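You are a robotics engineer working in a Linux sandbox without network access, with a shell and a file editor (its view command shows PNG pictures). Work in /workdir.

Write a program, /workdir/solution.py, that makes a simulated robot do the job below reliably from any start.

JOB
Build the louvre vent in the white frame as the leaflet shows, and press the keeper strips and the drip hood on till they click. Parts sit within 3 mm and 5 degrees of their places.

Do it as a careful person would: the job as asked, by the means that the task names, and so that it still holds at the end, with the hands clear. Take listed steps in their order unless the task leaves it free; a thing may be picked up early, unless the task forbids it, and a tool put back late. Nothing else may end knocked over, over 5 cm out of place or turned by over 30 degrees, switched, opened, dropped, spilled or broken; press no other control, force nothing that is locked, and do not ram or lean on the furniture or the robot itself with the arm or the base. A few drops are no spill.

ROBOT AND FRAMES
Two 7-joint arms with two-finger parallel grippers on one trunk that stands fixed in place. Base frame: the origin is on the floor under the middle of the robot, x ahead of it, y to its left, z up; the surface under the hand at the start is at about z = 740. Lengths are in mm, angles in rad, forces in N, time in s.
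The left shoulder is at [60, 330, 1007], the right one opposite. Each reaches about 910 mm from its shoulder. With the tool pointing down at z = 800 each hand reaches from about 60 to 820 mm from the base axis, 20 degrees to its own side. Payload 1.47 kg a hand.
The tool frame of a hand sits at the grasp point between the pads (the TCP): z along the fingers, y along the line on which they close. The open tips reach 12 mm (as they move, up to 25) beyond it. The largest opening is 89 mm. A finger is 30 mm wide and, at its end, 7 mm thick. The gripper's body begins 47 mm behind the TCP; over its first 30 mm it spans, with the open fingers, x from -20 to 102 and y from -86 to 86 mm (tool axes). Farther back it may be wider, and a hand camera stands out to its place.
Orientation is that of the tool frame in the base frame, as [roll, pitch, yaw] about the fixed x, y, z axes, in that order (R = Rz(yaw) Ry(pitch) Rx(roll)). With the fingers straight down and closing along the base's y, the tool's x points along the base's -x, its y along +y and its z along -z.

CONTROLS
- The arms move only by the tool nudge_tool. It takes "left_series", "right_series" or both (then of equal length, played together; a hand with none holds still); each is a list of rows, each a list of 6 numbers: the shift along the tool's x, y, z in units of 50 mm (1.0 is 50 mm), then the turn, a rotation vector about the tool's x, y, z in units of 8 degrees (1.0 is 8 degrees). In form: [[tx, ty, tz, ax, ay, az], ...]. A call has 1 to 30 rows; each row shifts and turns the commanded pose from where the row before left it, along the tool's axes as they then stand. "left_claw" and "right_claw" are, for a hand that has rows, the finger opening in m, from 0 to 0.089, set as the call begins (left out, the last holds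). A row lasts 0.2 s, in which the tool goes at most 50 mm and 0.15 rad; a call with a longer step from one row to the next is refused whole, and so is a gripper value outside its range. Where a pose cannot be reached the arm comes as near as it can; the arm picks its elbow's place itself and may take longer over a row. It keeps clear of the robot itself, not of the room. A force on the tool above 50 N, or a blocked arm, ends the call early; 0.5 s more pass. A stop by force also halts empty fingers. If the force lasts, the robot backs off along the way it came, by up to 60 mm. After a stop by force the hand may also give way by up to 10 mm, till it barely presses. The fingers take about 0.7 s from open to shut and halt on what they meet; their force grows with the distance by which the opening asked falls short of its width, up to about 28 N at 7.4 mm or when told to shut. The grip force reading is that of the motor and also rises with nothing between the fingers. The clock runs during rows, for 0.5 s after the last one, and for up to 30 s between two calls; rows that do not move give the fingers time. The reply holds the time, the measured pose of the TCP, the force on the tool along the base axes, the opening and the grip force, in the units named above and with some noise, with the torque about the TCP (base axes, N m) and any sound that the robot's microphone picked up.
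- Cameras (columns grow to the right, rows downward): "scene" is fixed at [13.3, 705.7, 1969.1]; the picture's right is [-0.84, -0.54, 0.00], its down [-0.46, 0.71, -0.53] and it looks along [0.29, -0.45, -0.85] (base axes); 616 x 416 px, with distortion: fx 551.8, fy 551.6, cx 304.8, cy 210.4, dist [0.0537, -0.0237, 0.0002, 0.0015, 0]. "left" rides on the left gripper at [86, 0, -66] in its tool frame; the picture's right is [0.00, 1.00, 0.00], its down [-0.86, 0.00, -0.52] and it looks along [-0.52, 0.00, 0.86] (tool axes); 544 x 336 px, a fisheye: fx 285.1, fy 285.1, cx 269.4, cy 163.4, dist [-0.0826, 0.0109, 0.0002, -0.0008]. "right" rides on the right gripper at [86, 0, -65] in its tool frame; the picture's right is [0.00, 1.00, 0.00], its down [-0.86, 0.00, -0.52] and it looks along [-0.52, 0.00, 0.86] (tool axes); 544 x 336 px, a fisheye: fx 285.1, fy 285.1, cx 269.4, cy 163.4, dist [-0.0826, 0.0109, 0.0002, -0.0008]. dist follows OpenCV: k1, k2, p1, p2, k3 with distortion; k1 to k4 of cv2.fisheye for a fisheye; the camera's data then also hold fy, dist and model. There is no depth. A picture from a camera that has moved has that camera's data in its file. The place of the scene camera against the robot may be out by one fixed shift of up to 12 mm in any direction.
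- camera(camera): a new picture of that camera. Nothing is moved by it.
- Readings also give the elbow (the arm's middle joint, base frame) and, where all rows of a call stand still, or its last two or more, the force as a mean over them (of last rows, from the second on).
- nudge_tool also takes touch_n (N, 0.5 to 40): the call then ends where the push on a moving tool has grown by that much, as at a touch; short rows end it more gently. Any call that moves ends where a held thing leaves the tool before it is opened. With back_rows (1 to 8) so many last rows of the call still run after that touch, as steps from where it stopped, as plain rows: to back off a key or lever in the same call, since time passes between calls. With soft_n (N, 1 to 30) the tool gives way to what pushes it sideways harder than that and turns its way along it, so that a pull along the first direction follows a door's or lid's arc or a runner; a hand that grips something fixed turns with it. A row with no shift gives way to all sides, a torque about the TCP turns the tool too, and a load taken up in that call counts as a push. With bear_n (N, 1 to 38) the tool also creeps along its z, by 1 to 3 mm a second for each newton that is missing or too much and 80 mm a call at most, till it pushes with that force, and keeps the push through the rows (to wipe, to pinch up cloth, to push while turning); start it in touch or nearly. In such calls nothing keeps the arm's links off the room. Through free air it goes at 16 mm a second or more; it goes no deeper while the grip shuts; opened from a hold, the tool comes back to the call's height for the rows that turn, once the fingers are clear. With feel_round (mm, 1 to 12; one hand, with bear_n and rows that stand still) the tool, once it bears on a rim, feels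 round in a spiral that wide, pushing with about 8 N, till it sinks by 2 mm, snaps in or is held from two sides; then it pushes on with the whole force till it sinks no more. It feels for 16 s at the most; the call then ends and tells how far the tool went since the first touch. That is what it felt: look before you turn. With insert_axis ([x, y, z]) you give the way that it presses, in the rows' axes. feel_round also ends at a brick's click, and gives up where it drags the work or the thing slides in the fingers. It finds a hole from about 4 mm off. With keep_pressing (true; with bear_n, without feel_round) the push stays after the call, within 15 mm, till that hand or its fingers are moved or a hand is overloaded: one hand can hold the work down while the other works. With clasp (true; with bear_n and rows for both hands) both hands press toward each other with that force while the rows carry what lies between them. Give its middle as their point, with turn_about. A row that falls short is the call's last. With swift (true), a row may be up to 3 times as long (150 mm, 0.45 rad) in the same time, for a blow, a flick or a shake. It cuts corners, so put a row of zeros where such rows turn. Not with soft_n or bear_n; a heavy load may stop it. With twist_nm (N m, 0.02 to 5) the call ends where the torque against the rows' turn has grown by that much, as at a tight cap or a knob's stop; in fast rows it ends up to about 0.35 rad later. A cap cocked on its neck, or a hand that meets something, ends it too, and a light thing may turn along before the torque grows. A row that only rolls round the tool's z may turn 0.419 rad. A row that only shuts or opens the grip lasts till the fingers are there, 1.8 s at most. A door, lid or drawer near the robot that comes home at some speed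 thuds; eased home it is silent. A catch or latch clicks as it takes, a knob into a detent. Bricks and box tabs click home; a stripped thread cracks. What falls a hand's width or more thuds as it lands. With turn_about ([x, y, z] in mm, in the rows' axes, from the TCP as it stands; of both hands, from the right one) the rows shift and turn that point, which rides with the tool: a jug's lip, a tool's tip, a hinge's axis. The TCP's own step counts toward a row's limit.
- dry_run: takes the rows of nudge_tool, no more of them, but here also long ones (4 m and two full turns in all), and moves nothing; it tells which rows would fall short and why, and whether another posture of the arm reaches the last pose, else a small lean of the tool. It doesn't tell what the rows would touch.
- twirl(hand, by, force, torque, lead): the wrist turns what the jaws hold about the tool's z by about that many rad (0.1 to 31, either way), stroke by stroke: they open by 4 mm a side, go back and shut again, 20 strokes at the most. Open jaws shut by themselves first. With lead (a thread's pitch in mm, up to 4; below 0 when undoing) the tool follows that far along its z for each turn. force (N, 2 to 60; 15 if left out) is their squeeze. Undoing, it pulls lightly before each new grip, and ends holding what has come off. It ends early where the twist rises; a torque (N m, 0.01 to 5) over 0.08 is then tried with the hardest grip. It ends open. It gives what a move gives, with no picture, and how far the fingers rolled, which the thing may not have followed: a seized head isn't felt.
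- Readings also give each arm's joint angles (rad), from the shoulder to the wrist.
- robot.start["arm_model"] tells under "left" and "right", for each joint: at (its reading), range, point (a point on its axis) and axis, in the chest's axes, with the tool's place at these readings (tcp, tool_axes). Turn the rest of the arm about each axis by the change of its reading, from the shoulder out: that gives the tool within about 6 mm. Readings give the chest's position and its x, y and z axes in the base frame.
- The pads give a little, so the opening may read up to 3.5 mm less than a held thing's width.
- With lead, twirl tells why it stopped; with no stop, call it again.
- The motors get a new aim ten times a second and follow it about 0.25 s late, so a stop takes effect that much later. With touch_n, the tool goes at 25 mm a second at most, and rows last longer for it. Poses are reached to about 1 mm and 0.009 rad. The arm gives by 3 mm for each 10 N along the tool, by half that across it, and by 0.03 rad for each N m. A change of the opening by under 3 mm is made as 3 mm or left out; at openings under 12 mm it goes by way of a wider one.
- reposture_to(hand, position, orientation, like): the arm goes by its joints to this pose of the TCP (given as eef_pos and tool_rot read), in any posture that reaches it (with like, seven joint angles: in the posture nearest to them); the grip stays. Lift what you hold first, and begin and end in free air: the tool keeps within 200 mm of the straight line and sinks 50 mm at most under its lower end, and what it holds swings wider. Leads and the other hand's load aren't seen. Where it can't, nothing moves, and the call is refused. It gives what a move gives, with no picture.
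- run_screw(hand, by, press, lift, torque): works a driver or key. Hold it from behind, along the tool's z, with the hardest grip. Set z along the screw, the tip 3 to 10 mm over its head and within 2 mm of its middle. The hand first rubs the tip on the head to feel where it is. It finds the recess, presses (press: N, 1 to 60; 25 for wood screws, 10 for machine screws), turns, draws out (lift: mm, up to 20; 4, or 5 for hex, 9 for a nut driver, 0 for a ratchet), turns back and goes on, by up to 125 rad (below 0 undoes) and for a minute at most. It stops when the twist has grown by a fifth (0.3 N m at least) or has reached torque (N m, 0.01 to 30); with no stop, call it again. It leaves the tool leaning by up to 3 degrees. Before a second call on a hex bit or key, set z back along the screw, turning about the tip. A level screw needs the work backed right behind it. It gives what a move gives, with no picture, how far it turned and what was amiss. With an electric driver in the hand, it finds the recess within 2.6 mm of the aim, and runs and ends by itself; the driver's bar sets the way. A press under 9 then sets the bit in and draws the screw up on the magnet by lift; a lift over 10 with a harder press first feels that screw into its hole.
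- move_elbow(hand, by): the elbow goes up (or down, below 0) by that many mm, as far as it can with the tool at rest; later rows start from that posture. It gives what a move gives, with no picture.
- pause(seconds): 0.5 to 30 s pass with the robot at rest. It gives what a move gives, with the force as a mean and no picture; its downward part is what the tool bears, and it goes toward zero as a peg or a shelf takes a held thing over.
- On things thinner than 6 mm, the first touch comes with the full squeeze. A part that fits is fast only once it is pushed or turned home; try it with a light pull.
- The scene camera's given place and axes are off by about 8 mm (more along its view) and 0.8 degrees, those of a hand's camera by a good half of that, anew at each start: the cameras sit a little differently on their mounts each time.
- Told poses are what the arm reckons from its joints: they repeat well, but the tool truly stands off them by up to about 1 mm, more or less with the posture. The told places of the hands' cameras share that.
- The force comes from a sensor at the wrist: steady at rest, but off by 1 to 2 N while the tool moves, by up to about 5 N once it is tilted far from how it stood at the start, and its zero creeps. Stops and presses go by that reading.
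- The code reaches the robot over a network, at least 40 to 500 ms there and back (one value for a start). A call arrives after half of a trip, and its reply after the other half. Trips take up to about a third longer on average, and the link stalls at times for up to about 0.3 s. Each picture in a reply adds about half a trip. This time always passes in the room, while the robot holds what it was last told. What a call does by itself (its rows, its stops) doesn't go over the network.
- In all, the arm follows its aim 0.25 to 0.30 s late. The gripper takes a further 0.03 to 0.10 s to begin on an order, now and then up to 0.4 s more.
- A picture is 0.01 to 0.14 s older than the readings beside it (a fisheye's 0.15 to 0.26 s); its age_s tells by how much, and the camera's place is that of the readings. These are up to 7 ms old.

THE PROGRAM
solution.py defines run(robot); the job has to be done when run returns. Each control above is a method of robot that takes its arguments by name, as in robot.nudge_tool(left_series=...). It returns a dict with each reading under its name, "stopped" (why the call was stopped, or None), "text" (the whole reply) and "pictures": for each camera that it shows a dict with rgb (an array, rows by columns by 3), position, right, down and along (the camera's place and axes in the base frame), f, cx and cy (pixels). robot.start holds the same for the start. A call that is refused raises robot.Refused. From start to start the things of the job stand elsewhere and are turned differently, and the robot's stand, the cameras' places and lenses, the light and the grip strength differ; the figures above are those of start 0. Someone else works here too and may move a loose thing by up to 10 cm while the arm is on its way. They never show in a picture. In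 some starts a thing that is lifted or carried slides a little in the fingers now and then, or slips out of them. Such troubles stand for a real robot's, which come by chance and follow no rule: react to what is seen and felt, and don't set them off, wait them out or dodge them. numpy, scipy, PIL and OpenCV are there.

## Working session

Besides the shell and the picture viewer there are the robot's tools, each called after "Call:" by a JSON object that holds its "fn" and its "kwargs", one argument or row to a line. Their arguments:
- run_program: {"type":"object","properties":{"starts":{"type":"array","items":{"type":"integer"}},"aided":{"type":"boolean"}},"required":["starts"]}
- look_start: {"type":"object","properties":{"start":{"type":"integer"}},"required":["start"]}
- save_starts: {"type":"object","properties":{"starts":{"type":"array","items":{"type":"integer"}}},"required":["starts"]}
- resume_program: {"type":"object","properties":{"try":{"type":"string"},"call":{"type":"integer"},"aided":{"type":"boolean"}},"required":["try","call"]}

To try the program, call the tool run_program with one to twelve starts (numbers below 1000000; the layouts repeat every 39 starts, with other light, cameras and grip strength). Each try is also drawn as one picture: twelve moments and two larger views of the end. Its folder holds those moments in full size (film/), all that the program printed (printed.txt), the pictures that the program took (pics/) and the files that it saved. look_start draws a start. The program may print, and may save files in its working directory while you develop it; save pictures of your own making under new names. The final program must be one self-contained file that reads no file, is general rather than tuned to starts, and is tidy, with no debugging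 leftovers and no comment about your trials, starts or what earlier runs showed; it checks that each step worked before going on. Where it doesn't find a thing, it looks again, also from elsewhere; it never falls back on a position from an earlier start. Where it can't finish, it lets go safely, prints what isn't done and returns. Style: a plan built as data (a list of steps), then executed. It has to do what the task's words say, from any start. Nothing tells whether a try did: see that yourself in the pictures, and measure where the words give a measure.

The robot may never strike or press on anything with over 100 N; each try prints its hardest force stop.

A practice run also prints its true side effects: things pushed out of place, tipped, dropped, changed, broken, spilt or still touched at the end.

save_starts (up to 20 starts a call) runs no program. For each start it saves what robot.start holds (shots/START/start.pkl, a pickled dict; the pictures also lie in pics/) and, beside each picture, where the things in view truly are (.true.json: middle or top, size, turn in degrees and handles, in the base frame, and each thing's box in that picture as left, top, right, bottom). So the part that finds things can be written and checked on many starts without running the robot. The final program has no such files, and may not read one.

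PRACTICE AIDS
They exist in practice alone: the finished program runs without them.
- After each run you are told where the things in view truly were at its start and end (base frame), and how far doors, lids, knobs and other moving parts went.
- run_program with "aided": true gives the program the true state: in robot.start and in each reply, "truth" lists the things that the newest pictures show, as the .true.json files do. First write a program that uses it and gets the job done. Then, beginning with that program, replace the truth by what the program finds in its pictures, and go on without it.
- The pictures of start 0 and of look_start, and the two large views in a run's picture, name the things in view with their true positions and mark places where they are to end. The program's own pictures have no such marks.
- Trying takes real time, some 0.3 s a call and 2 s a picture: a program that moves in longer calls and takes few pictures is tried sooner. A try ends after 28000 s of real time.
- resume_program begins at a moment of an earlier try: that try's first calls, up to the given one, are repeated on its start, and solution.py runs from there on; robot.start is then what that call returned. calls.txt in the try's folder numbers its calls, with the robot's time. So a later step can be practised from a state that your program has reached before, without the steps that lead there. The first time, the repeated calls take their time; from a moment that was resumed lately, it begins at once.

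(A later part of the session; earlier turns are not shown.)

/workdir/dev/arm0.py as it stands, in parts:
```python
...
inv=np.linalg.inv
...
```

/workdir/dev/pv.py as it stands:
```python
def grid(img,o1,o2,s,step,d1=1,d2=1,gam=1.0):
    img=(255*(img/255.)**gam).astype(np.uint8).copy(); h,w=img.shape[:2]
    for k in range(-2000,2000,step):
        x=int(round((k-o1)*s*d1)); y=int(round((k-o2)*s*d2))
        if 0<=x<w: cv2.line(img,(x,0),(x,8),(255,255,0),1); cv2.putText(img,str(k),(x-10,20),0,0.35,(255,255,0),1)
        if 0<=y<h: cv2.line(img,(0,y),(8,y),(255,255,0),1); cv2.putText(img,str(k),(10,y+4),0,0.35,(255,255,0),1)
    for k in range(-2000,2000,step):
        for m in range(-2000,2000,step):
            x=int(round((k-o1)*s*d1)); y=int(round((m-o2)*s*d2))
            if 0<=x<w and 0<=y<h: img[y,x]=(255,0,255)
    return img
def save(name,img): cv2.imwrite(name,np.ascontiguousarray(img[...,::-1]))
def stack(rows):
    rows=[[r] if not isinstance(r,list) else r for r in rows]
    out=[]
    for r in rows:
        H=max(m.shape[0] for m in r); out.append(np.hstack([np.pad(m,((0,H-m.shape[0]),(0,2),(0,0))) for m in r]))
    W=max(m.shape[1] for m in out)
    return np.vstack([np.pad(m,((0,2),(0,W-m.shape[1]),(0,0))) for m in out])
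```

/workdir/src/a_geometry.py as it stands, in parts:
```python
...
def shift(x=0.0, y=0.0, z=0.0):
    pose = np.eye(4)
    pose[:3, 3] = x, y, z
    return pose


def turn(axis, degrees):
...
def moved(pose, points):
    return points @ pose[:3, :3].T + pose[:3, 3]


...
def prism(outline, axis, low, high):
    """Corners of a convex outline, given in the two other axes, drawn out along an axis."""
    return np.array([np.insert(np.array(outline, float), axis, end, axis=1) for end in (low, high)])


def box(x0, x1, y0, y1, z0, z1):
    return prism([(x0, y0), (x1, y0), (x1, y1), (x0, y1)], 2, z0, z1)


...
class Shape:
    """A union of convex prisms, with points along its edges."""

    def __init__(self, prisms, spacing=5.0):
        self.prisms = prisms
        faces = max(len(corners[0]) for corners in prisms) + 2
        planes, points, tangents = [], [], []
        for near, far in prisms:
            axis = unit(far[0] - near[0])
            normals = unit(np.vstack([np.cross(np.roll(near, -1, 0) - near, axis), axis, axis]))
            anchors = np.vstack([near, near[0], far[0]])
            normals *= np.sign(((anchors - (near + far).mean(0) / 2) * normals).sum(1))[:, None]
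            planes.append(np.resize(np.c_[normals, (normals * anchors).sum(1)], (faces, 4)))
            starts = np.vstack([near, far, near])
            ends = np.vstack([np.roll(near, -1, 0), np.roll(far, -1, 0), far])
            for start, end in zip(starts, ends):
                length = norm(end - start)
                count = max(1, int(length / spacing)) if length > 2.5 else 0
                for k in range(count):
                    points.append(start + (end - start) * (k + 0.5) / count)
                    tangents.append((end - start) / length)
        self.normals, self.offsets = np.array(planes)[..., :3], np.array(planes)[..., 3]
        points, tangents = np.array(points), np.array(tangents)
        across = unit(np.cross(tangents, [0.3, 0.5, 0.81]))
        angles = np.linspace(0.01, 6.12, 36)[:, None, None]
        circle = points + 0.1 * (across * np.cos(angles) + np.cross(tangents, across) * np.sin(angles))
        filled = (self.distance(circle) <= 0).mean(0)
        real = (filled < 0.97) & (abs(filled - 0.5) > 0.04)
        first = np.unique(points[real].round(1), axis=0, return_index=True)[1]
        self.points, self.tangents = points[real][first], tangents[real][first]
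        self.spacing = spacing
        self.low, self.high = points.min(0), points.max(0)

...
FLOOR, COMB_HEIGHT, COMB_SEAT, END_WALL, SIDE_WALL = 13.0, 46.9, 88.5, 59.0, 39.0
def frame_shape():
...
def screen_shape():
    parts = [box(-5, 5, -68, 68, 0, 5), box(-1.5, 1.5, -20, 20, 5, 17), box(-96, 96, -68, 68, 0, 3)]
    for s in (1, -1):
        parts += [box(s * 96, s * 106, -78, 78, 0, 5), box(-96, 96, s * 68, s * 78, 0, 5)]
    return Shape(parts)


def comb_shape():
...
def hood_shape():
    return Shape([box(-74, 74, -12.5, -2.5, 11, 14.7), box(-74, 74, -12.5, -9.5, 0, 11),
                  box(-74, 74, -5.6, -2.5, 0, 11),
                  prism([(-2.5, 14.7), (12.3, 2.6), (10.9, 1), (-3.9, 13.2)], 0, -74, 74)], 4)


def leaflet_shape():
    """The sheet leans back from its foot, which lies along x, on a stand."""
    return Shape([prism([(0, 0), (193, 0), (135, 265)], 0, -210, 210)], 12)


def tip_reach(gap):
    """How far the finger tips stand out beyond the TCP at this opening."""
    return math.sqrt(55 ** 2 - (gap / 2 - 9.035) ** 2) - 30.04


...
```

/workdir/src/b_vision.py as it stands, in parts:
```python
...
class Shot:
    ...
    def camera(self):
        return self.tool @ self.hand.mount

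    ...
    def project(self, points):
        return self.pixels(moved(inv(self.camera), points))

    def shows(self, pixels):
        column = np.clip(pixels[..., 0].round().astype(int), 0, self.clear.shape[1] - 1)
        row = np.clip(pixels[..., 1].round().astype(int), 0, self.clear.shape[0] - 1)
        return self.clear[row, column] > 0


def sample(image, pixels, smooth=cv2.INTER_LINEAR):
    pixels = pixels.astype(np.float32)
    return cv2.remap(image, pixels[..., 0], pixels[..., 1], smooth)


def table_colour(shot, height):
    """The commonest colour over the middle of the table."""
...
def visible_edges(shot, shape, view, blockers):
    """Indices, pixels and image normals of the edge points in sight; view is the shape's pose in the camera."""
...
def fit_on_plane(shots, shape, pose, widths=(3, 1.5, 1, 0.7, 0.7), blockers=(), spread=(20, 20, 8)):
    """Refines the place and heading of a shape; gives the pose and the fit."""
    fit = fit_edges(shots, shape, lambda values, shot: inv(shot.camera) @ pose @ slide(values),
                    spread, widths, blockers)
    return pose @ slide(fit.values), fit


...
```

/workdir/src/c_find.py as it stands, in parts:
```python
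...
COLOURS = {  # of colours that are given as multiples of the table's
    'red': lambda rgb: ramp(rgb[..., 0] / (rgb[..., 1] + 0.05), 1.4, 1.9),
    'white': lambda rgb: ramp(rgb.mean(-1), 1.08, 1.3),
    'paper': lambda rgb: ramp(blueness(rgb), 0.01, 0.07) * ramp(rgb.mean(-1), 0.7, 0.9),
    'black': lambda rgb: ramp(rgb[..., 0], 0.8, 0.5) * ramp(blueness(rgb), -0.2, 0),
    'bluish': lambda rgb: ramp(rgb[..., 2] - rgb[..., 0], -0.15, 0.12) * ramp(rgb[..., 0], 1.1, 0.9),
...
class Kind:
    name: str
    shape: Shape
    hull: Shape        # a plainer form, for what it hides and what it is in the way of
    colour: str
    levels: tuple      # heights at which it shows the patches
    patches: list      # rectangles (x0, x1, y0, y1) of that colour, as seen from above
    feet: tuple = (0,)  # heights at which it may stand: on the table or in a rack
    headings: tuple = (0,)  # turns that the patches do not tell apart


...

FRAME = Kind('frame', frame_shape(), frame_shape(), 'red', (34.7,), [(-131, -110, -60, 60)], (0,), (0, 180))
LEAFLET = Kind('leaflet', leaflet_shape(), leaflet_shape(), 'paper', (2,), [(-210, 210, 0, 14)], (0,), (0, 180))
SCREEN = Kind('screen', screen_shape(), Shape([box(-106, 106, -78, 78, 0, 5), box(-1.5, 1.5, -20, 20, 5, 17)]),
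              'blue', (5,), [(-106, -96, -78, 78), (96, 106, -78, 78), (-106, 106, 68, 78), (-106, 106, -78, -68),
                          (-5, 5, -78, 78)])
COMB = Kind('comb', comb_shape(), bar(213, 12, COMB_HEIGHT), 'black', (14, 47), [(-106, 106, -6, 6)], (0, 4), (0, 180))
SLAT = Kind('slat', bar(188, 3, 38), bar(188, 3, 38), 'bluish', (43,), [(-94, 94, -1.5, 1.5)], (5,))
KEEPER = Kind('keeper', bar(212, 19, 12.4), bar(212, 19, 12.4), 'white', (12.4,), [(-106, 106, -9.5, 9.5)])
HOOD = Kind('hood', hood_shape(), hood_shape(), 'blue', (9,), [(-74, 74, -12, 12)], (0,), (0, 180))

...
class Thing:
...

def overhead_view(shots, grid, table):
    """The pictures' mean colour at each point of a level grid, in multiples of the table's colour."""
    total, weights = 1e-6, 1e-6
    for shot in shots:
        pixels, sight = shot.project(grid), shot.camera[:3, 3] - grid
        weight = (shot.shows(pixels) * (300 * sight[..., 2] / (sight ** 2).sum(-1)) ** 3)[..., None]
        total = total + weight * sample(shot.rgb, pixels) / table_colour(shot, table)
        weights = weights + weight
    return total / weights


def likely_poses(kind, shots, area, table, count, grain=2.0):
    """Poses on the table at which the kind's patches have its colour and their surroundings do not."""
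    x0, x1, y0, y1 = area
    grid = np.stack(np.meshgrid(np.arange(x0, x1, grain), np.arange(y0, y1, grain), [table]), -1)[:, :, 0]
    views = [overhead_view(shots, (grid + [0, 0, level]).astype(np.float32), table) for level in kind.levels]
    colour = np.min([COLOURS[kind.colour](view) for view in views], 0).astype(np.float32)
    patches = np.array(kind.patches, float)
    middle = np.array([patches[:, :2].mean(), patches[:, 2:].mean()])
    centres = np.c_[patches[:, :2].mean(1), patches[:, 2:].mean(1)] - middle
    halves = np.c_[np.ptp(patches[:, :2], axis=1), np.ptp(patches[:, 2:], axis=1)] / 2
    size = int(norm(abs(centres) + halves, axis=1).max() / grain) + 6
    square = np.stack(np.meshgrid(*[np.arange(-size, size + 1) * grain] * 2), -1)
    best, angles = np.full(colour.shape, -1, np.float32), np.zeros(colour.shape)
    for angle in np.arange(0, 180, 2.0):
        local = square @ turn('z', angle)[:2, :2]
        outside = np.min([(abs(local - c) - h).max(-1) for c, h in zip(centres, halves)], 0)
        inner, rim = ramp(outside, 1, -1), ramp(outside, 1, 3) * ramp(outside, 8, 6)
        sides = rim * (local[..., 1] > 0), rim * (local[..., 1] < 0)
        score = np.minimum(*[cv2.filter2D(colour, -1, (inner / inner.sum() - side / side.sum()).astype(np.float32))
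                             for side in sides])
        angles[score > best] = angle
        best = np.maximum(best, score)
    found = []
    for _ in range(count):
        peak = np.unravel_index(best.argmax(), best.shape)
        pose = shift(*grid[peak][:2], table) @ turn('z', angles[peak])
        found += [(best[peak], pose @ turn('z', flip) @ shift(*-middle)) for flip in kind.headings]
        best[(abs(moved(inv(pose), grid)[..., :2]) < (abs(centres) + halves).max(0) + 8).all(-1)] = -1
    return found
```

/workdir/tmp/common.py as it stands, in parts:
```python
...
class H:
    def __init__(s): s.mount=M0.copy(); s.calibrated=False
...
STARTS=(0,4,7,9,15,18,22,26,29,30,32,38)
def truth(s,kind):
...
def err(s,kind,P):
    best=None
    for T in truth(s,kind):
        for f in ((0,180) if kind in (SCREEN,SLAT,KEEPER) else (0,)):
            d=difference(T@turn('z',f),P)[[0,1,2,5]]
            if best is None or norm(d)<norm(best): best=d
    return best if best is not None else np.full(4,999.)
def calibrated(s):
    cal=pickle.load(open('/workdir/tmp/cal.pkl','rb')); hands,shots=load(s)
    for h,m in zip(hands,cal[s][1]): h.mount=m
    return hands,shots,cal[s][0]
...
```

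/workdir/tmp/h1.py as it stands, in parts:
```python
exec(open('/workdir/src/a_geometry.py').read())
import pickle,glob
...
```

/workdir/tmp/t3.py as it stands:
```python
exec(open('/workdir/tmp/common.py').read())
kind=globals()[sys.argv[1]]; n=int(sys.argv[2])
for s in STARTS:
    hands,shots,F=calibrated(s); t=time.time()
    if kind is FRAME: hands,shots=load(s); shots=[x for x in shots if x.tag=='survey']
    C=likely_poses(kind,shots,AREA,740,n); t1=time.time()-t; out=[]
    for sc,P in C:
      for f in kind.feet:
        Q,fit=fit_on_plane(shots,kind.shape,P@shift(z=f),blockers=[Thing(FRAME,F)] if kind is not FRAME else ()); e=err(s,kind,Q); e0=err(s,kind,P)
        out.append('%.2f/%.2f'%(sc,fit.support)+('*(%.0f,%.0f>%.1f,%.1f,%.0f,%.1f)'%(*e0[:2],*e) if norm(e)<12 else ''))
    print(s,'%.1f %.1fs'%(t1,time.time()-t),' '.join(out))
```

View /workdir/tmp/a.png

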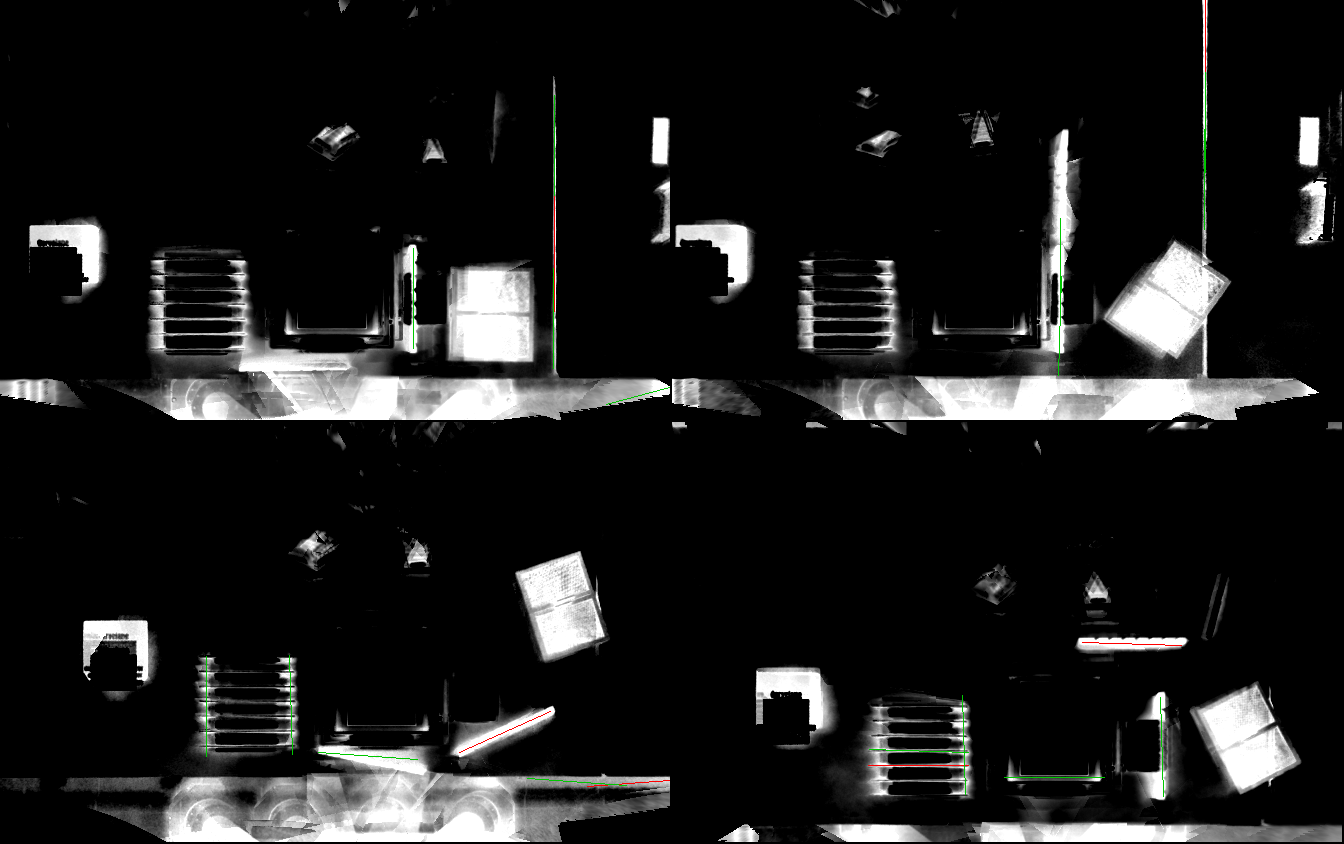

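```bash
cd /workdir; python3 - <<'E'
s=open('src/c_find.py').read()
a=s.index("def overhead_view")
s=s[:a]+'''def overhead_view(shots, grid, table):
    """At each point of a level grid: the mean colour, in multiples of the table's, and the mean edge.

    An edge is a complex number: its strength, up to 1, at twice the angle of its normal.
    """
    colours, edges, weights = 0, 0, 1e-6
    for shot in shots:
        pixels, sight = shot.project(grid), shot.camera[:3, 3] - grid
        weight = shot.shows(pixels) * (300 * sight[..., 2] / (sight ** 2).sum(-1)) ** 3
        colour = sample(shot.rgb, pixels) / table_colour(shot, table)
        tone = np.log(colour + 0.15)
        slope = (cv2.Sobel(tone, -1, 1, 0) + 1j * cv2.Sobel(tone, -1, 0, 1)) ** 2
        colours = colours + weight[..., None] * colour
        edges = edges + weight * slope.sum(-1) / (abs(slope).sum(-1) + 0.15)
        weights = weights + weight
    return colours / weights[..., None], edges / weights


def likely_poses(kind, shots, area, table, count, grain=2.0):
    """Poses on the table at which the kind's top shows both its colour and its edges, with their scores."""
    x0, x1, y0, y1 = area
    grid = np.stack(np.meshgrid(np.arange(x0, x1, grain), np.arange(y0, y1, grain), [table]), -1)[:, :, 0]
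    colours, edges = overhead_view(shots, (grid + [0, 0, kind.level + np.mean(kind.feet)]).astype(np.float32), table)
    colours = COLOURS[kind.colour](colours)
    shape = kind.shape
    level = (abs(shape.points[:, 2] - kind.level) < 0.5) & (abs(shape.tangents[:, 2]) < 0.01)
    rim, tangents = shape.points[level], shape.tangents[level]
    face = np.array([(x, y, 0) for x0, x1, y0, y1 in kind.patches
                     for x in np.linspace(x0, x1, 12) for y in np.linspace(y0, y1, 5)])
    margin = int(norm(rim[:, :2], axis=1).max() / grain) + 2
    rows, columns = np.nonzero(np.ones(colours.shape))
    best, angles = np.full(colours.shape, -1, np.float32), np.zeros(colours.shape)

    def summed(image, points, weights):
        kernel = np.zeros((2 * margin + 1, 2 * margin + 1), np.float32)
        cells = (points[:, :2] / grain + margin).round().astype(int)
        np.add.at(kernel, (cells[:, 1], cells[:, 0]), weights / len(points))
        return cv2.filter2D(image.astype(np.float32), -1, kernel, borderType=cv2.BORDER_CONSTANT)

    for angle in np.arange(0, 180 * len(kind.headings), 2.0):
        turned = turn('z', angle)
        normal = -(moved(turned, tangents) @ [1, 1j, 0]) ** 2
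        score = summed(edges.real, moved(turned, rim), normal.real) + summed(edges.imag, moved(turned, rim), normal.imag)
        score *= summed(colours, moved(turned, face), 1.0)
        angles[score > best] = angle
        best = np.maximum(best, score)
    found = []
    for _ in range(count):
        peak = np.unravel_index(best.argmax(), best.shape)
        pose = shift(*grid[peak][:2], table) @ turn('z', angles[peak])
        found += [(best[peak], pose)]
        local = moved(inv(pose), grid)[..., :2]
        best[((local > shape.low[:2] - 8) & (local < shape.high[:2] + 8)).all(-1)] = -1
    return found
'''
s=s.replace("levels: tuple      # heights at which","level: float       # the height at which")
for a,b in (("'red', 34.7","'red', (34.7,)"),("'paper', 0","'paper', (2,)"),("'blue', 5","'blue', (5,)"),("'black', COMB_HEIGHT","'black', (14, 47)"),("'bluish', 38","'bluish', (43,)"),("'white', 12.4","'white', (12.4,)"),("'blue', 14.7","'blue', (9,)")): s=s.replace(b,a)
s=s.replace("[(-106, 106, -6, 6)]","[(-104, 104, -4, 4)]").replace("[(-94, 94, -1.5, 1.5)]","[(-92, 92, 0, 0)]").replace("[(-106, 106, -9.5, 9.5)]","[(-104, 104, -7, 7)]").replace("[(-74, 74, -12, 12)]","[(-72, 72, -10, 8)]").replace("[(-131, -110, -60, 60)]","[(-129, -112, -58, 58)]").replace("[(-210, 210, 0, 14)]","[(-205, 205, 3, 12)]")
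s=s.replace("""[(-106, -96, -78, 78), (96, 106, -78, 78), (-106, 106, 68, 78), (-106, 106, -78, -68),
                          (-5, 5, -78, 78)]""","[(-104, 104, 70, 76), (-104, 104, -76, -70), (-3, 3, -70, 70)]")
open('src/c_find.py','w').write(s)
E
(echo COMB; python3 tmp/t3.py COMB 3; python3 tmp/t3.py LEAFLET 2) > tmp/o1.txt 2>&1 & (echo SLAT; python3 tmp/t3.py SLAT 10 | sed 's/([^>]*>/(/g;s/,[^)]*)/)/g'; python3 tmp/t3.py HOOD 3) > tmp/o2.txt 2>&1; wait; cat tmp/o1.txt tmp/o2.txt
```

```text
COMB
0 6.4 7.6s 0.76/0.54*(1,0>1.0,-3.0,-4,0.2) 0.76/0.70*(1,0>0.2,0.2,0,0.0) 0.62/0.58*(1,0>1.0,-2.1,-4,0.1) 0.62/0.75*(1,0>0.2,0.2,0,0.1) 0.22/0.38 0.22/0.39
4 6.7 8.0s 0.74/0.56*(1,0>0.9,-2.7,-4,0.0) 0.74/0.75*(1,0>0.2,-0.5,0,-0.1) 0.67/0.73*(2,-0>0.5,-0.8,0,-0.1) 0.67/0.56*(2,-0>0.7,0.5,4,-0.1) 0.22/0.33 0.22/0.32
7 6.7 7.8s 0.73/0.57*(1,-2>0.7,-4.1,-4,0.0) 0.73/0.77*(1,-2>0.3,-0.7,0,-0.0) 0.72/0.63*(1,0>1.1,-2.6,-4,0.2) 0.72/0.82*(1,0>0.2,-0.5,0,-0.0) 0.27/0.57 0.27/0.58
9 6.7 7.8s 0.64/0.57*(1,0>-0.1,-4.2,-4,0.5) 0.64/0.74*(1,0>-0.6,-1.1,0,-0.1) 0.49/0.73*(2,-2>0.6,0.6,0,-0.1) 0.49/0.71*(2,-2>0.0,-1.7,4,-0.5) 0.25/0.45 0.25/0.44
15 6.3 7.3s 0.75/0.56*(1,0>0.3,-3.1,-4,0.0) 0.75/0.74*(1,0>-0.3,-0.8,0,-0.1) 0.51/0.78*(-2,-1>-0.4,-1.4,0,-0.3) 0.51/0.65*(-2,-1>-2.7,-0.3,4,0.1) 0.27/0.53 0.27/0.44
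18 6.8 7.9s 0.66/0.79*(0,-1>0.7,0.3,0,0.1) 0.66/0.68*(0,-1>-1.8,-1.7,4,0.3) 0.48/0.73*(0,2>-0.1,-1.0,0,0.3) 0.48/0.60*(0,2>-0.2,1.8,4,0.3) 0.25/0.44 0.25/0.42
22 6.9 8.2s 0.78/0.57*(1,0>0.8,-3.6,-4,-0.1) 0.78/0.71*(1,0>0.2,-0.1,0,-0.0) 0.78/0.63*(1,0>0.8,-2.5,-4,0.0) 0.78/0.77*(1,0>0.1,-0.0,0,-0.1) 0.30/0.42 0.30/0.43
26 6.7 7.9s 0.75/0.60*(1,0>0.9,-3.2,-4,0.0) 0.75/0.76*(1,0>0.2,-0.5,0,-0.2) 0.61/0.76*(0,1>-0.9,-1.1,0,0.2) 0.61/0.61*(0,1>-1.0,1.6,4,0.3) 0.23/0.36*(0,15>-1.8,11.0,0,0.3) 0.23/0.33
29 6.6 7.6s 0.63/0.74*(-0,2>-0.4,0.1,0,0.3) 0.63/0.61*(-0,2>-1.1,1.3,4,0.5) 0.51/0.68*(2,-1>-0.1,-0.5,0,0.1) 0.51/0.64*(2,-1>2.3,-2.2,4,-0.2) 0.19/0.34 0.19/0.34
30 6.8 8.1s 0.75/0.62*(1,-2>0.1,-4.5,-4,-0.1) 0.75/0.78*(1,-2>-0.2,-1.1,0,0.0) 0.51/0.77*(-0,3>-0.1,-0.0,0,-0.3) 0.51/0.65*(-0,3>-0.6,2.4,4,-0.2) 0.18/0.41 0.18/0.40
32 6.5 7.4s 0.58/0.54*(1,0>0.4,-5.0,-4,-0.2) 0.58/0.67*(1,0>-0.1,-0.8,0,-0.6) 0.49/0.47*(1,0>0.9,1.9,-4,-0.1) 0.49/0.71*(1,0>-0.1,-1.1,0,-0.3) 0.25/0.39 0.25/0.42
38 6.8 7.8s 0.66/0.57*(1,0>1.8,-2.4,-4,0.2) 0.66/0.74*(1,0>0.4,-1.2,0,0.0) 0.66/0.54*(1,-2>2.0,-3.0,-4,-0.1) 0.66/0.67*(1,-2>0.5,-1.7,0,-0.0) 0.25/0.45 0.25/0.42
0 7.6 7.7s 0.44/0.68 0.32/0.64
4 7.6 7.7s 0.39/0.63 0.25/0.53
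7 8.0 8.1s 0.41/0.81*(-2,5>-1.9,7.3,0,0.2) 0.21/0.85
9 6.9 7.0s 0.39/0.68*(-3,6>-0.4,5.5,0,1.1) 0.19/0.25
15 7.7 7.9s 0.38/0.78*(0,4>1.9,6.1,0,0.2) 0.28/0.58
18 7.6 7.7s 0.44/0.79*(-0,6>-1.5,6.8,0,0.4) 0.22/0.60
22 8.3 8.5s 0.44/0.83*(-2,6>-0.6,5.4,0,-0.5) 0.22/0.61
26 8.1 8.2s 0.30/0.59 0.21/0.52
29 7.7 7.8s 0.28/0.69*(-1,4>-1.5,7.8,0,0.2) 0.18/0.38
30 7.7 7.8s 0.27/0.59 0.21/0.38
32 7.5 7.6s 0.35/0.78*(1,5>2.8,4.1,0,-0.3) 0.22/0.39
38 7.5 7.6s 0.41/0.68*(-1,5>0.1,3.6,0,-0.4) 0.24/0.39
SLAT
0 3.6 4.4s 0.77/0.74*(-0.7) 0.75/0.73*(-0.2) 0.73/0.78*(-0.0) 0.72/0.76*(0.1) 0.71/0.67*(0.3) 0.68/0.61*(0.4) 0.65/0.76*(0.1) 0.60/0.40 0.55/0.39 0.55/0.59
4 3.6 4.4s 0.83/0.35 0.73/0.31 0.70/0.75*(0.5) 0.67/0.65*(1.5) 0.66/0.72*(0.9) 0.66/0.80*(0.8) 0.66/0.30 0.64/0.77*(0.3) 0.61/0.75*(0.6) 0.59/0.98
7 3.7 4.6s 0.74/0.81*(0.1) 0.73/0.83*(0.4) 0.73/0.82*(0.8) 0.71/0.79*(0.5) 0.70/0.81*(0.3) 0.68/0.53*(-2.8) 0.66/0.82*(0.1) 0.54/0.29 0.54/0.60 0.53/0.46
9 3.8 4.5s 0.75/0.82*(0.9) 0.74/0.79*(0.9) 0.73/0.75*(-0.1) 0.72/0.77*(1.1) 0.70/0.73*(0.1) 0.68/0.63*(0.2) 0.65/0.76*(0.3) 0.55/0.43 0.54/0.64 0.54/0.42
15 3.8 4.5s 0.70/0.44 0.64/0.78*(-0.2) 0.63/0.75*(0.0) 0.63/0.52 0.63/0.81*(0.1) 0.62/0.84*(0.1) 0.62/0.47 0.59/0.73*(-0.0) 0.58/0.77*(-4.5) 0.57/0.57*(-1.5)
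18 3.8 4.5s 0.74/0.64*(1.1) 0.66/0.71*(1.7) 0.64/0.72*(0.9) 0.63/0.41 0.63/0.77*(0.8) 0.62/0.76*(0.8) 0.61/0.75*(1.5) 0.61/0.77*(1.6) 0.59/0.26 0.55/0.35
22 3.8 4.6s 0.73/0.46 0.73/0.79*(-0.0) 0.71/0.50*(-3.9) 0.71/0.80*(0.7) 0.69/0.78*(0.6) 0.69/0.81*(0.4) 0.67/0.78*(0.6) 0.66/0.80*(0.5) 0.62/0.37 0.54/0.49
26 3.5 4.1s 0.82/0.81*(-0.4) 0.80/0.73*(-0.5) 0.78/0.72*(-0.2) 0.75/0.76*(-0.4) 0.72/0.71*(-0.5) 0.72/0.67*(-0.3) 0.62/0.46*(0.9) 0.57/0.35 0.56/0.36 0.54/0.36
29 3.2 3.9s 0.77/0.77*(1.0) 0.77/0.68*(1.3) 0.74/0.78*(1.0) 0.73/0.79*(0.7) 0.70/0.75*(0.8) 0.68/0.81*(1.4) 0.68/0.78*(1.2) 0.61/0.52 0.52/0.46 0.49/0.34
30 4.1 5.0s 0.81/0.78*(-0.5) 0.81/0.81*(-0.3) 0.80/0.75*(-0.5) 0.77/0.78*(-0.7) 0.75/0.74*(-0.8) 0.75/0.76*(-0.3) 0.73/0.70*(-0.2) 0.58/0.47 0.48/0.38 0.48/0.34
32 3.8 4.5s 0.76/0.63*(-1.1) 0.76/0.78*(-1.1) 0.75/0.78*(-0.8) 0.75/0.78*(-0.3) 0.73/0.70*(-0.7) 0.72/0.77*(-0.6) 0.71/0.78*(-1.1) 0.60/0.51 0.56/0.52 0.55/0.46
38 3.9 4.7s 0.78/0.48 0.77/0.73*(-0.4) 0.74/0.73*(-0.4) 0.72/0.71*(-0.6) 0.72/0.73*(-0.5) 0.68/0.71*(-0.3) 0.66/0.68*(-0.4) 0.64/0.59*(-0.4) 0.61/0.39 0.49/0.36
0 8.2 8.4s 0.44/0.89*(1,-0>-0.4,-0.6,0,-0.0) 0.28/0.62 0.26/0.61
4 8.5 8.7s 0.55/0.90*(0,-1>0.2,-0.2,0,-0.1) 0.27/0.49 0.26/0.36
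7 8.4 8.6s 0.55/0.91*(-1,-0>-1.0,0.7,0,0.4) 0.34/0.42 0.31/0.66
9 8.7 9.0s 0.70/0.80*(-1,-1>0.3,-1.1,0,-0.3) 0.32/0.67 0.31/0.73
15 8.3 8.6s 0.37/0.79*(-1,2>0.1,1.8,0,0.2) 0.34/0.71 0.31/0.65
18 8.3 8.6s 0.64/0.88*(-0,0>0.4,0.1,0,-0.3) 0.32/0.63 0.29/0.65
22 8.6 8.9s 0.48/0.84*(0,0>0.1,0.3,0,0.5) 0.29/0.50 0.28/0.69
26 8.1 8.3s 0.74/0.70*(0,-2>0.1,-1.4,0,-0.6) 0.30/0.48 0.27/0.43
29 8.6 8.9s 0.47/0.84*(2,-1>1.6,0.0,0,0.2) 0.27/0.67 0.26/0.60
30 8.1 8.4s 0.69/0.86*(-2,-0>-1.1,0.8,0,0.1) 0.35/0.49 0.35/0.76
32 8.7 8.9s 0.33/0.69 0.32/0.66*(-1,2>-1.1,0.2,0,0.2) 0.31/0.45
38 8.5 8.7s 0.55/0.77*(-1,0>-0.6,0.1,0,-0.2) 0.33/0.38 0.33/0.59
```

```bash
cd /workdir; cat >> tmp/common.py <<'E'
def draw(sh,things,sc=1.5,gam=0.8):
    im=cv2.resize((255*(sh.rgb/255)**gam).astype(np.uint8),None,fx=sc,fy=sc,interpolation=cv2.INTER_CUBIC)
    for t in things:
        idx,px,n=visible_edges(sh,t.kind.shape,inv(sh.camera)@t.pose,())
        for p in px: cv2.circle(im,tuple(np.round(((p+.5)*sc-.5)*8).astype(int)),6,(255,0,255),-1,cv2.LINE_AA,3)
    return np.ascontiguousarray(im[::-1,::-1])
E
cat > tmp/t6.py <<'E'
exec(open('/workdir/tmp/common.py').read())
hands,shots,F=calibrated(0); T=Thing(LEAFLET,truth(0,LEAFLET)[0])
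ims=[draw(shots[i],[T],1.5) for i in (1,4,7,11,13,15)]
save('tmp/a.png',stack([ims[i:i+2] for i in range(0,6,2)]))
E
python3 tmp/t6.py
```

```text
(no output)
```

View /workdir/tmp/a.png

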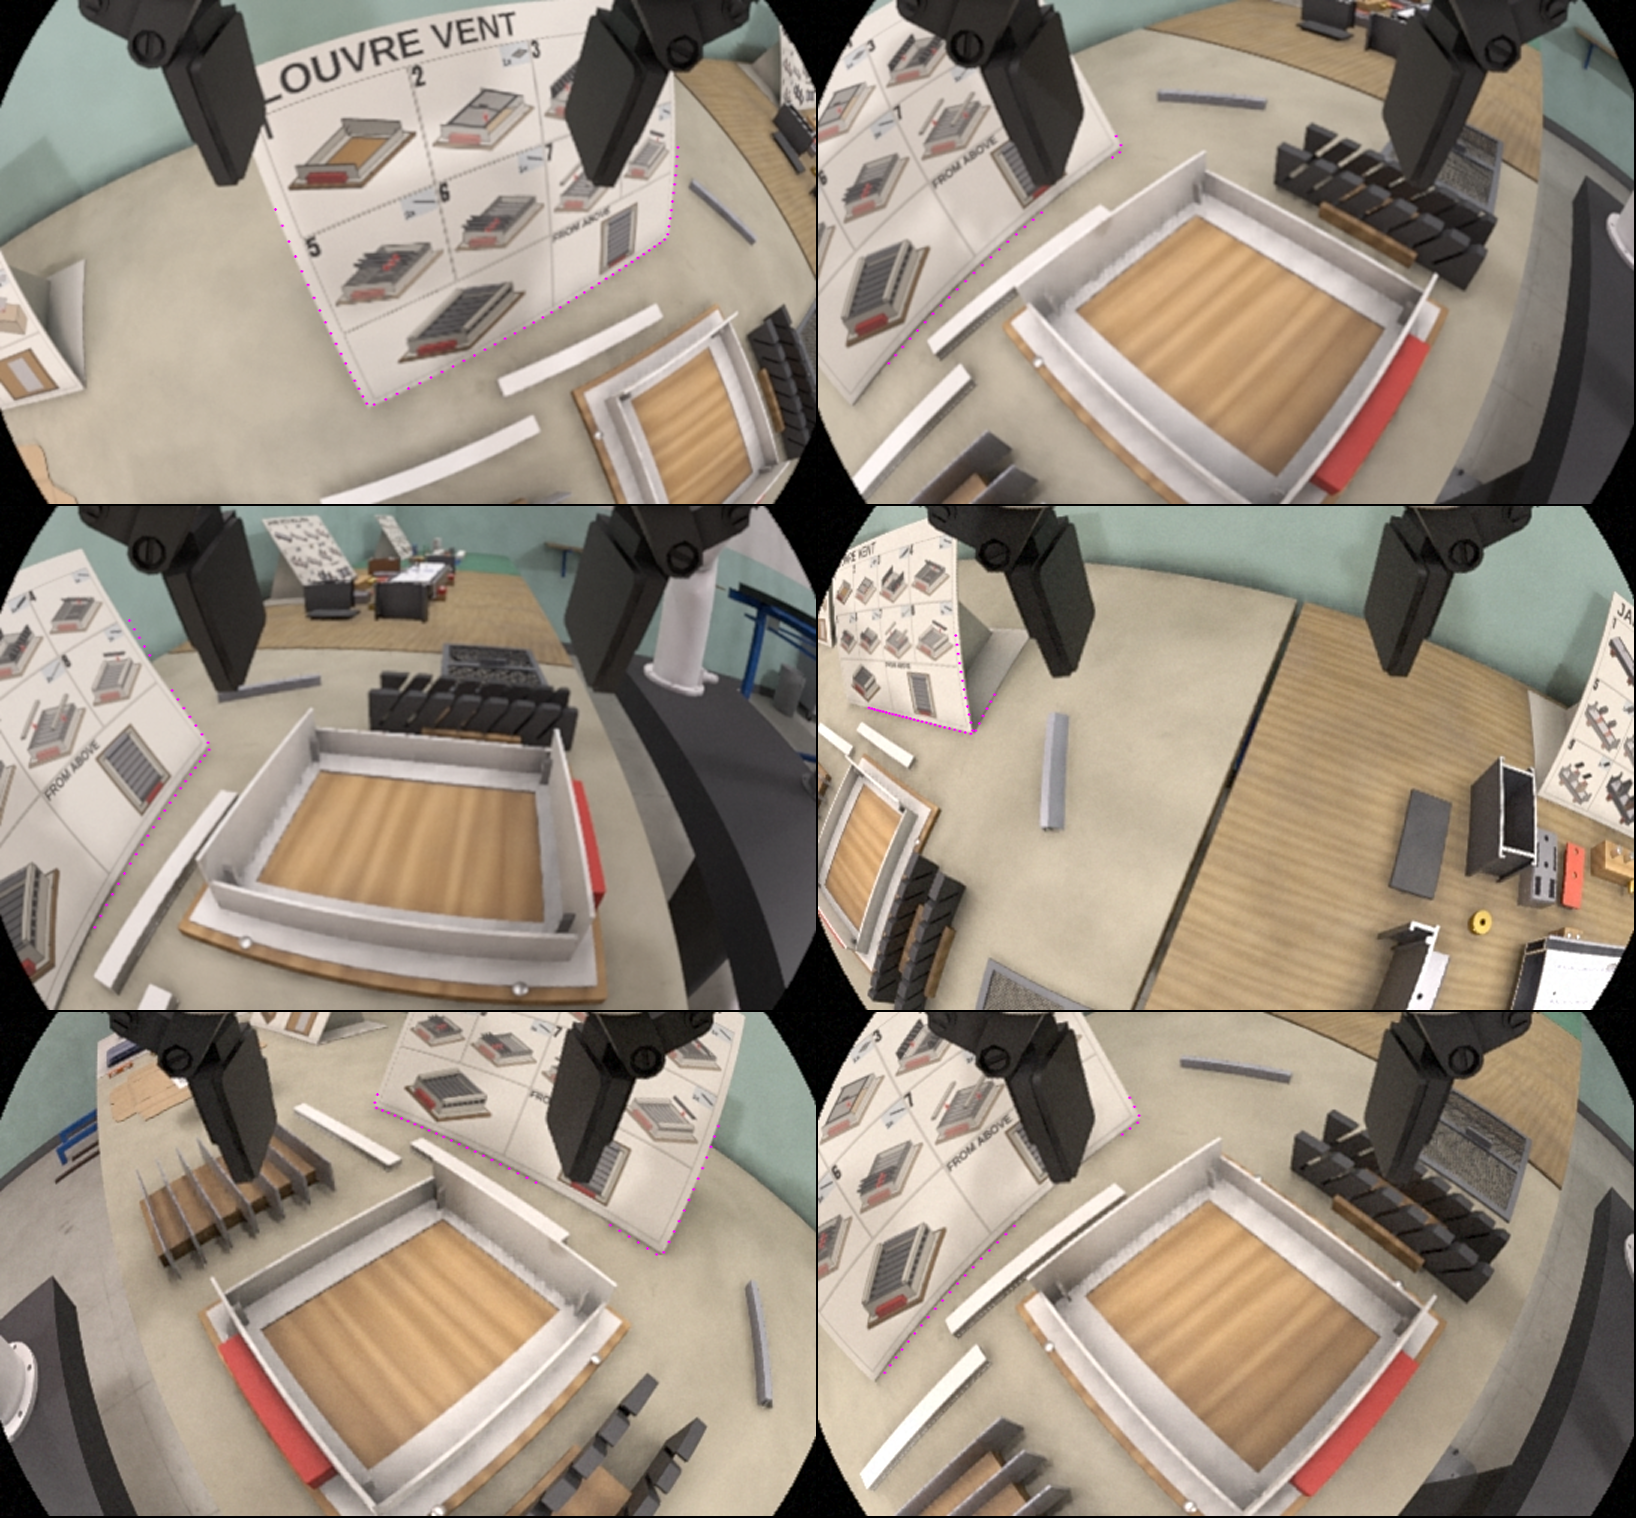

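```bash
cd /workdir; python3 - <<'E'
s=open('src/a_geometry.py').read()
s=s.replace('''    def __init__(self, prisms, spacing=5.0):''','''    def __init__(self, prisms, spacing=5.0, edges_above=-math.inf):''')
s=s.replace("real = (filled < 0.97) & (abs(filled - 0.5) > 0.04)","real = (filled < 0.97) & (abs(filled - 0.5) > 0.04) & (points[:, 2] > edges_above)")
a=s.index("def leaflet_shape"); b=s.index("def tip_reach")
s=s[:a]+s[b:]
open('src/a_geometry.py','w').write(s)
E
cat > src/c_find.py <<'E'


# ---------------------------------------------------------------- the things of the job

def ramp(value, none, full):
    return np.clip((value - none) / (full - none), 0, 1)


def blueness(rgb):
    return (rgb[..., 2] - rgb[..., 0]) / (rgb.mean(-1) + 0.1)


COLOURS = {  # from 0 to 1, of colours that are given as multiples of the table's
    'red': lambda rgb: ramp(rgb[..., 0] / (rgb[..., 1] + 0.05), 1.3, 1.8),
    'white': lambda rgb: ramp(rgb.mean(-1), 1.0, 1.25),
    'paper': lambda rgb: ramp(blueness(rgb), 0.0, 0.06) * ramp(rgb.mean(-1), 0.7, 0.9),
    'black': lambda rgb: ramp(rgb[..., 0], 0.8, 0.5) * ramp(blueness(rgb), -0.2, 0),
    'blue': lambda rgb: ramp(blueness(rgb), 0.02, 0.2) * ramp(rgb[..., 2], 0.35, 0.65),
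}


@dataclass(eq=False)
class Kind:
    name: str
    shape: Shape          # what its edges look like
    hull: Shape           # what it hides and is in the way of
    colour: str
    level: float          # the height of the face by which it is found
    patches: list         # rectangles (x0, x1, y0, y1) that have the colour, seen from above
    feet: tuple = (0,)    # heights at which it may stand, on the table or in a rack
    symmetric: bool = True


def bar(length, width, height, edges_above=-math.inf):
    return Shape([box(-length / 2, length / 2, -width / 2, width / 2, 0, height)], 4, edges_above)


FRAME = Kind('frame', frame_shape(), frame_shape(), 'red', 34.7, [(-127, -114, -55, 55)], symmetric=False)
LEAFLET = Kind('leaflet', Shape([prism([(0, 0), (0.2, 0), (142.2, 265), (142, 265)], 0, -210, 210)], 10),
               Shape([prism([(-8, 0), (290, 0), (150, 272), (132, 272)], 0, -220, 220)], 12),
               'paper', 0, [(-205, 205, 3, 12)], symmetric=False)
SCREEN = Kind('screen', screen_shape(), Shape([box(-106, 106, -78, 78, 0, 5), box(-1.5, 1.5, -20, 20, 5, 17)]),
              'blue', 5, [(-103, 103, 71, 75), (-103, 103, -75, -71), (-2, 2, -70, 70)])
COMB = Kind('comb', comb_shape(), bar(213, 12, COMB_HEIGHT), 'black', COMB_HEIGHT, [(-104, 104, -4, 4)], (0, 4), False)
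SLAT = Kind('slat', bar(188, 3, 38, 17), bar(188, 3, 38), 'blue', 38, [(-92, 92, 0, 0)], (5,))
KEEPER = Kind('keeper strip', bar(212, 19, 12.4), bar(212, 19, 12.4), 'white', 12.4, [(-104, 104, -7, 7)])
HOOD = Kind('drip hood', hood_shape(), hood_shape(), 'blue', 14.7, [(-71, 71, -10, 7)], symmetric=False)


@dataclass(eq=False)
class Thing:
    kind: Kind
    pose: np.ndarray
    merit: float = 0.0

    def distance(self, points):
        return self.kind.hull.distance(moved(inv(self.pose), points))

    def outline(self):
        return moved(self.pose, self.kind.hull.points)


def overhead_view(shots, grid, table):
    """At each point of a level grid: the mean colour, in multiples of the table's, and the mean edge.

    An edge is a complex number: its strength, up to 1, at twice the angle of its normal.
    """
    colours, edges, weights = 0, 0, 1e-6
    for shot in shots:
        pixels, sight = shot.project(grid), shot.camera[:3, 3] - grid
        weight = shot.shows(pixels) * (300 * sight[..., 2] / (sight ** 2).sum(-1)) ** 3
        colour = sample(shot.rgb, pixels) / table_colour(shot, table)
        tone = np.log(colour + 0.15)
        slope = (cv2.Sobel(tone, -1, 1, 0) + 1j * cv2.Sobel(tone, -1, 0, 1)) ** 2
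        colours = colours + weight[..., None] * colour
        edges = edges + weight * slope.sum(-1) / (abs(slope).sum(-1) + 0.15)
        weights = weights + weight
    return colours / weights[..., None], edges / weights


def likely_poses(kind, shots, area, table, others, grain=2.0):
    """Yields scores and poses, best first, at which the kind's top face shows its colour and its edges."""
    x0, x1, y0, y1 = area
    grid = np.stack(np.meshgrid(np.arange(x0, x1, grain), np.arange(y0, y1, grain), [table]), -1)[:, :, 0]
    colours, edges = overhead_view(shots, grid + [0, 0, kind.level + np.mean(kind.feet)], table)
    colours = COLOURS[kind.colour](colours)
    for thing in others:
        local, hull = moved(inv(thing.pose), grid)[..., :2], thing.kind.hull
        colours[((local > hull.low[:2]) & (local < hull.high[:2])).all(-1)] = 0
    level = (abs(kind.shape.points[:, 2] - kind.level) < 0.5) & (abs(kind.shape.tangents[:, 2]) < 0.01)
    rim, tangents = kind.shape.points[level], kind.shape.tangents[level]
    face = np.array([(x, y, 0) for x0, x1, y0, y1 in kind.patches
                     for x in np.linspace(x0, x1, 9) for y in np.linspace(y0, y1, 5)])
    margin = int(2 * norm(rim, axis=1).max() / grain) + 4
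    colours, edges = np.pad(colours, margin), np.pad(edges, margin)
    best, angles = np.zeros(colours.shape), np.zeros(colours.shape)
    coloured = np.flatnonzero(colours > 0.25)
    for angle in np.arange(0, 180 if kind.symmetric else 360, 2.0):
        turned = turn('z', angle)
        to_face, to_rim = [(moved(turned, points) / grain).round().astype(int) @ [1, colours.shape[1], 0]
                           for points in (face, rim)]
        cells = coloured - to_face[len(face) // 2]
        cells = cells[colours.take(cells[:, None] + to_face[::6]).mean(1) > 0.35]
        normals = -(moved(turned, tangents) @ [1, 1j, 0]) ** 2
        score = (edges.take(cells[:, None] + to_rim) @ normals.conj()).real / len(rim)
        score *= colours.take(cells[:, None] + to_face).mean(1)
        better = score > best.flat[cells]
        best.flat[cells[better]], angles.flat[cells[better]] = score[better], angle
    best, angles = best[margin:-margin, margin:-margin], angles[margin:-margin, margin:-margin]
    while best.max() > 0.1:
        peak = np.unravel_index(best.argmax(), best.shape)
        pose = shift(*grid[peak]) @ turn('z', angles[peak])
        yield best[peak], pose
        best[(abs(moved(inv(pose), grid)[..., :2]) < kind.shape.high[:2] * [1, 0.5] + 8).all(-1)] = 0


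def best_shots(shots, point, count=6):
    """The pictures that show the point largest."""
    showing = [shot for shot in shots if shot.shows(shot.project(point + np.eye(3) * 40)).any()]
    return sorted(showing, key=lambda shot: norm(shot.camera[:3, 3] - point))[:count]


def search(kind, count, shots, area, table, others):
    """Up to so many things of a kind within the area, the surest first, that stand clear of the others."""
    found = []
    for score, seed in itertools.islice(likely_poses(kind, shots, area, table, others), 2 * count + 3):
        near = best_shots(shots, seed[:3, 3])
        flips = (0, 180) if kind in (COMB, HOOD) else (0,)
        trials = [fit_on_plane(near, kind.shape, seed @ shift(z=foot) @ turn('z', flip), blockers=others)
                  for foot in kind.feet for flip in flips]
        pose, fit = max(trials, key=lambda trial: trial[1].support)
        found.append(Thing(kind, pose, math.sqrt(score) * fit.support * min(1, fit.count / 60)))
        found[-1].info = (score, fit.support, fit.count)
    kept = []
    for thing in sorted(found, key=lambda thing: -thing.merit):
        if all((other.distance(thing.outline()) < -0.5).mean() < 0.03 for other in [*others, *kept]):
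            kept.append(thing)
    return kept
E
cat > tmp/t7.py <<'E'
exec(open('/workdir/tmp/common.py').read())
for s in (map(int,sys.argv[1:]) if len(sys.argv)>1 else STARTS):
    hands,shots,F=calibrated(s); known=[Thing(FRAME,F)]; print('start',s)
    area=(F[0,3]-215,1080,-640,700)
    for kind,n in ((LEAFLET,1),(SCREEN,1),(COMB,2),(KEEPER,2),(HOOD,1),(SLAT,7)):
        t=time.time(); C=search(kind,n,shots,area,740,known); known+=C[:n]; out=[]
        for i,c in enumerate(C[:n+2]):
            e=err(s,kind,c.pose); out.append(('| ' if i==n else '')+'%.2f'%c.merit+('' if kind is SLAT and i<n else '[%.2f %.2f %d]'%c.info)+(('*' if norm(e)<2.5 else '*(%.0f,%.0f,%.0f,%.0f)'%tuple(e)) if norm(e)<60 else ' X'))
        print('  ',kind.name[:6],'%.1fs'%(time.time()-t),' '.join(out))
E
python3 tmp/t7.py 0 4 7 9 15 18 > tmp/o1.txt 2>&1 & python3 tmp/t7.py 22 26 29 30 32 38 > tmp/o2.txt 2>&1; wait; cat tmp/o1.txt tmp/o2.txt
```

```text
start 0
   leafle 7.6s 0.61[0.69 0.73 263]* | 0.41[0.38 0.66 136] X 0.37[0.34 0.64 222] X
   screen 2.7s 0.79[0.67 0.96 1608]* | 0.21[0.16 0.53 2072] X 0.17[0.12 0.49 1973] X
   comb 9.1s 0.54[0.52 0.75 1563]* 0.52[0.47 0.75 1311]* | 0.23[0.17 0.56 274] X 0.16[0.15 0.40 1090] X
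Traceback (most recent call last):
  File "/workdir/tmp/t7.py", line 8, in <module>
    e=err(s,kind,c.pose); out.append(('| ' if i==n else '')+'%.2f'%c.merit+('' if kind is SLAT and i<n else '[%.2f %.2f %d]'%c.info)+(('*' if norm(e)<2.5 else '*(%.0f,%.0f,%.0f,%.0f)'%tuple(e)) if norm(e)<60 else ' X'))
  File "<string>", line 31, in err
  File "<string>", line 25, in truth
KeyError: 'keeper strip'
start 22
   leafle 6.3s 0.79[0.80 0.88 190]*(-3,7,0,0) | 0.21[0.17 0.50 178] X
   screen 2.8s 0.77[0.66 0.94 1932]* | 0.17[0.11 0.51 1832] X 0.16[0.12 0.48 1714] X
   comb 9.5s 0.64[0.61 0.81 1165]* 0.58[0.59 0.75 1539]* | 0.20[0.17 0.49 1101] X 0.16[0.19 0.37 1024] X
Traceback (most recent call last):
  File "/workdir/tmp/t7.py", line 8, in <module>
    e=err(s,kind,c.pose); out.append(('| ' if i==n else '')+'%.2f'%c.merit+('' if kind is SLAT and i<n else '[%.2f %.2f %d]'%c.info)+(('*' if norm(e)<2.5 else '*(%.0f,%.0f,%.0f,%.0f)'%tuple(e)) if norm(e)<60 else ' X'))
  File "<string>", line 31, in err
  File "<string>", line 25, in truth
KeyError: 'keeper strip'
```

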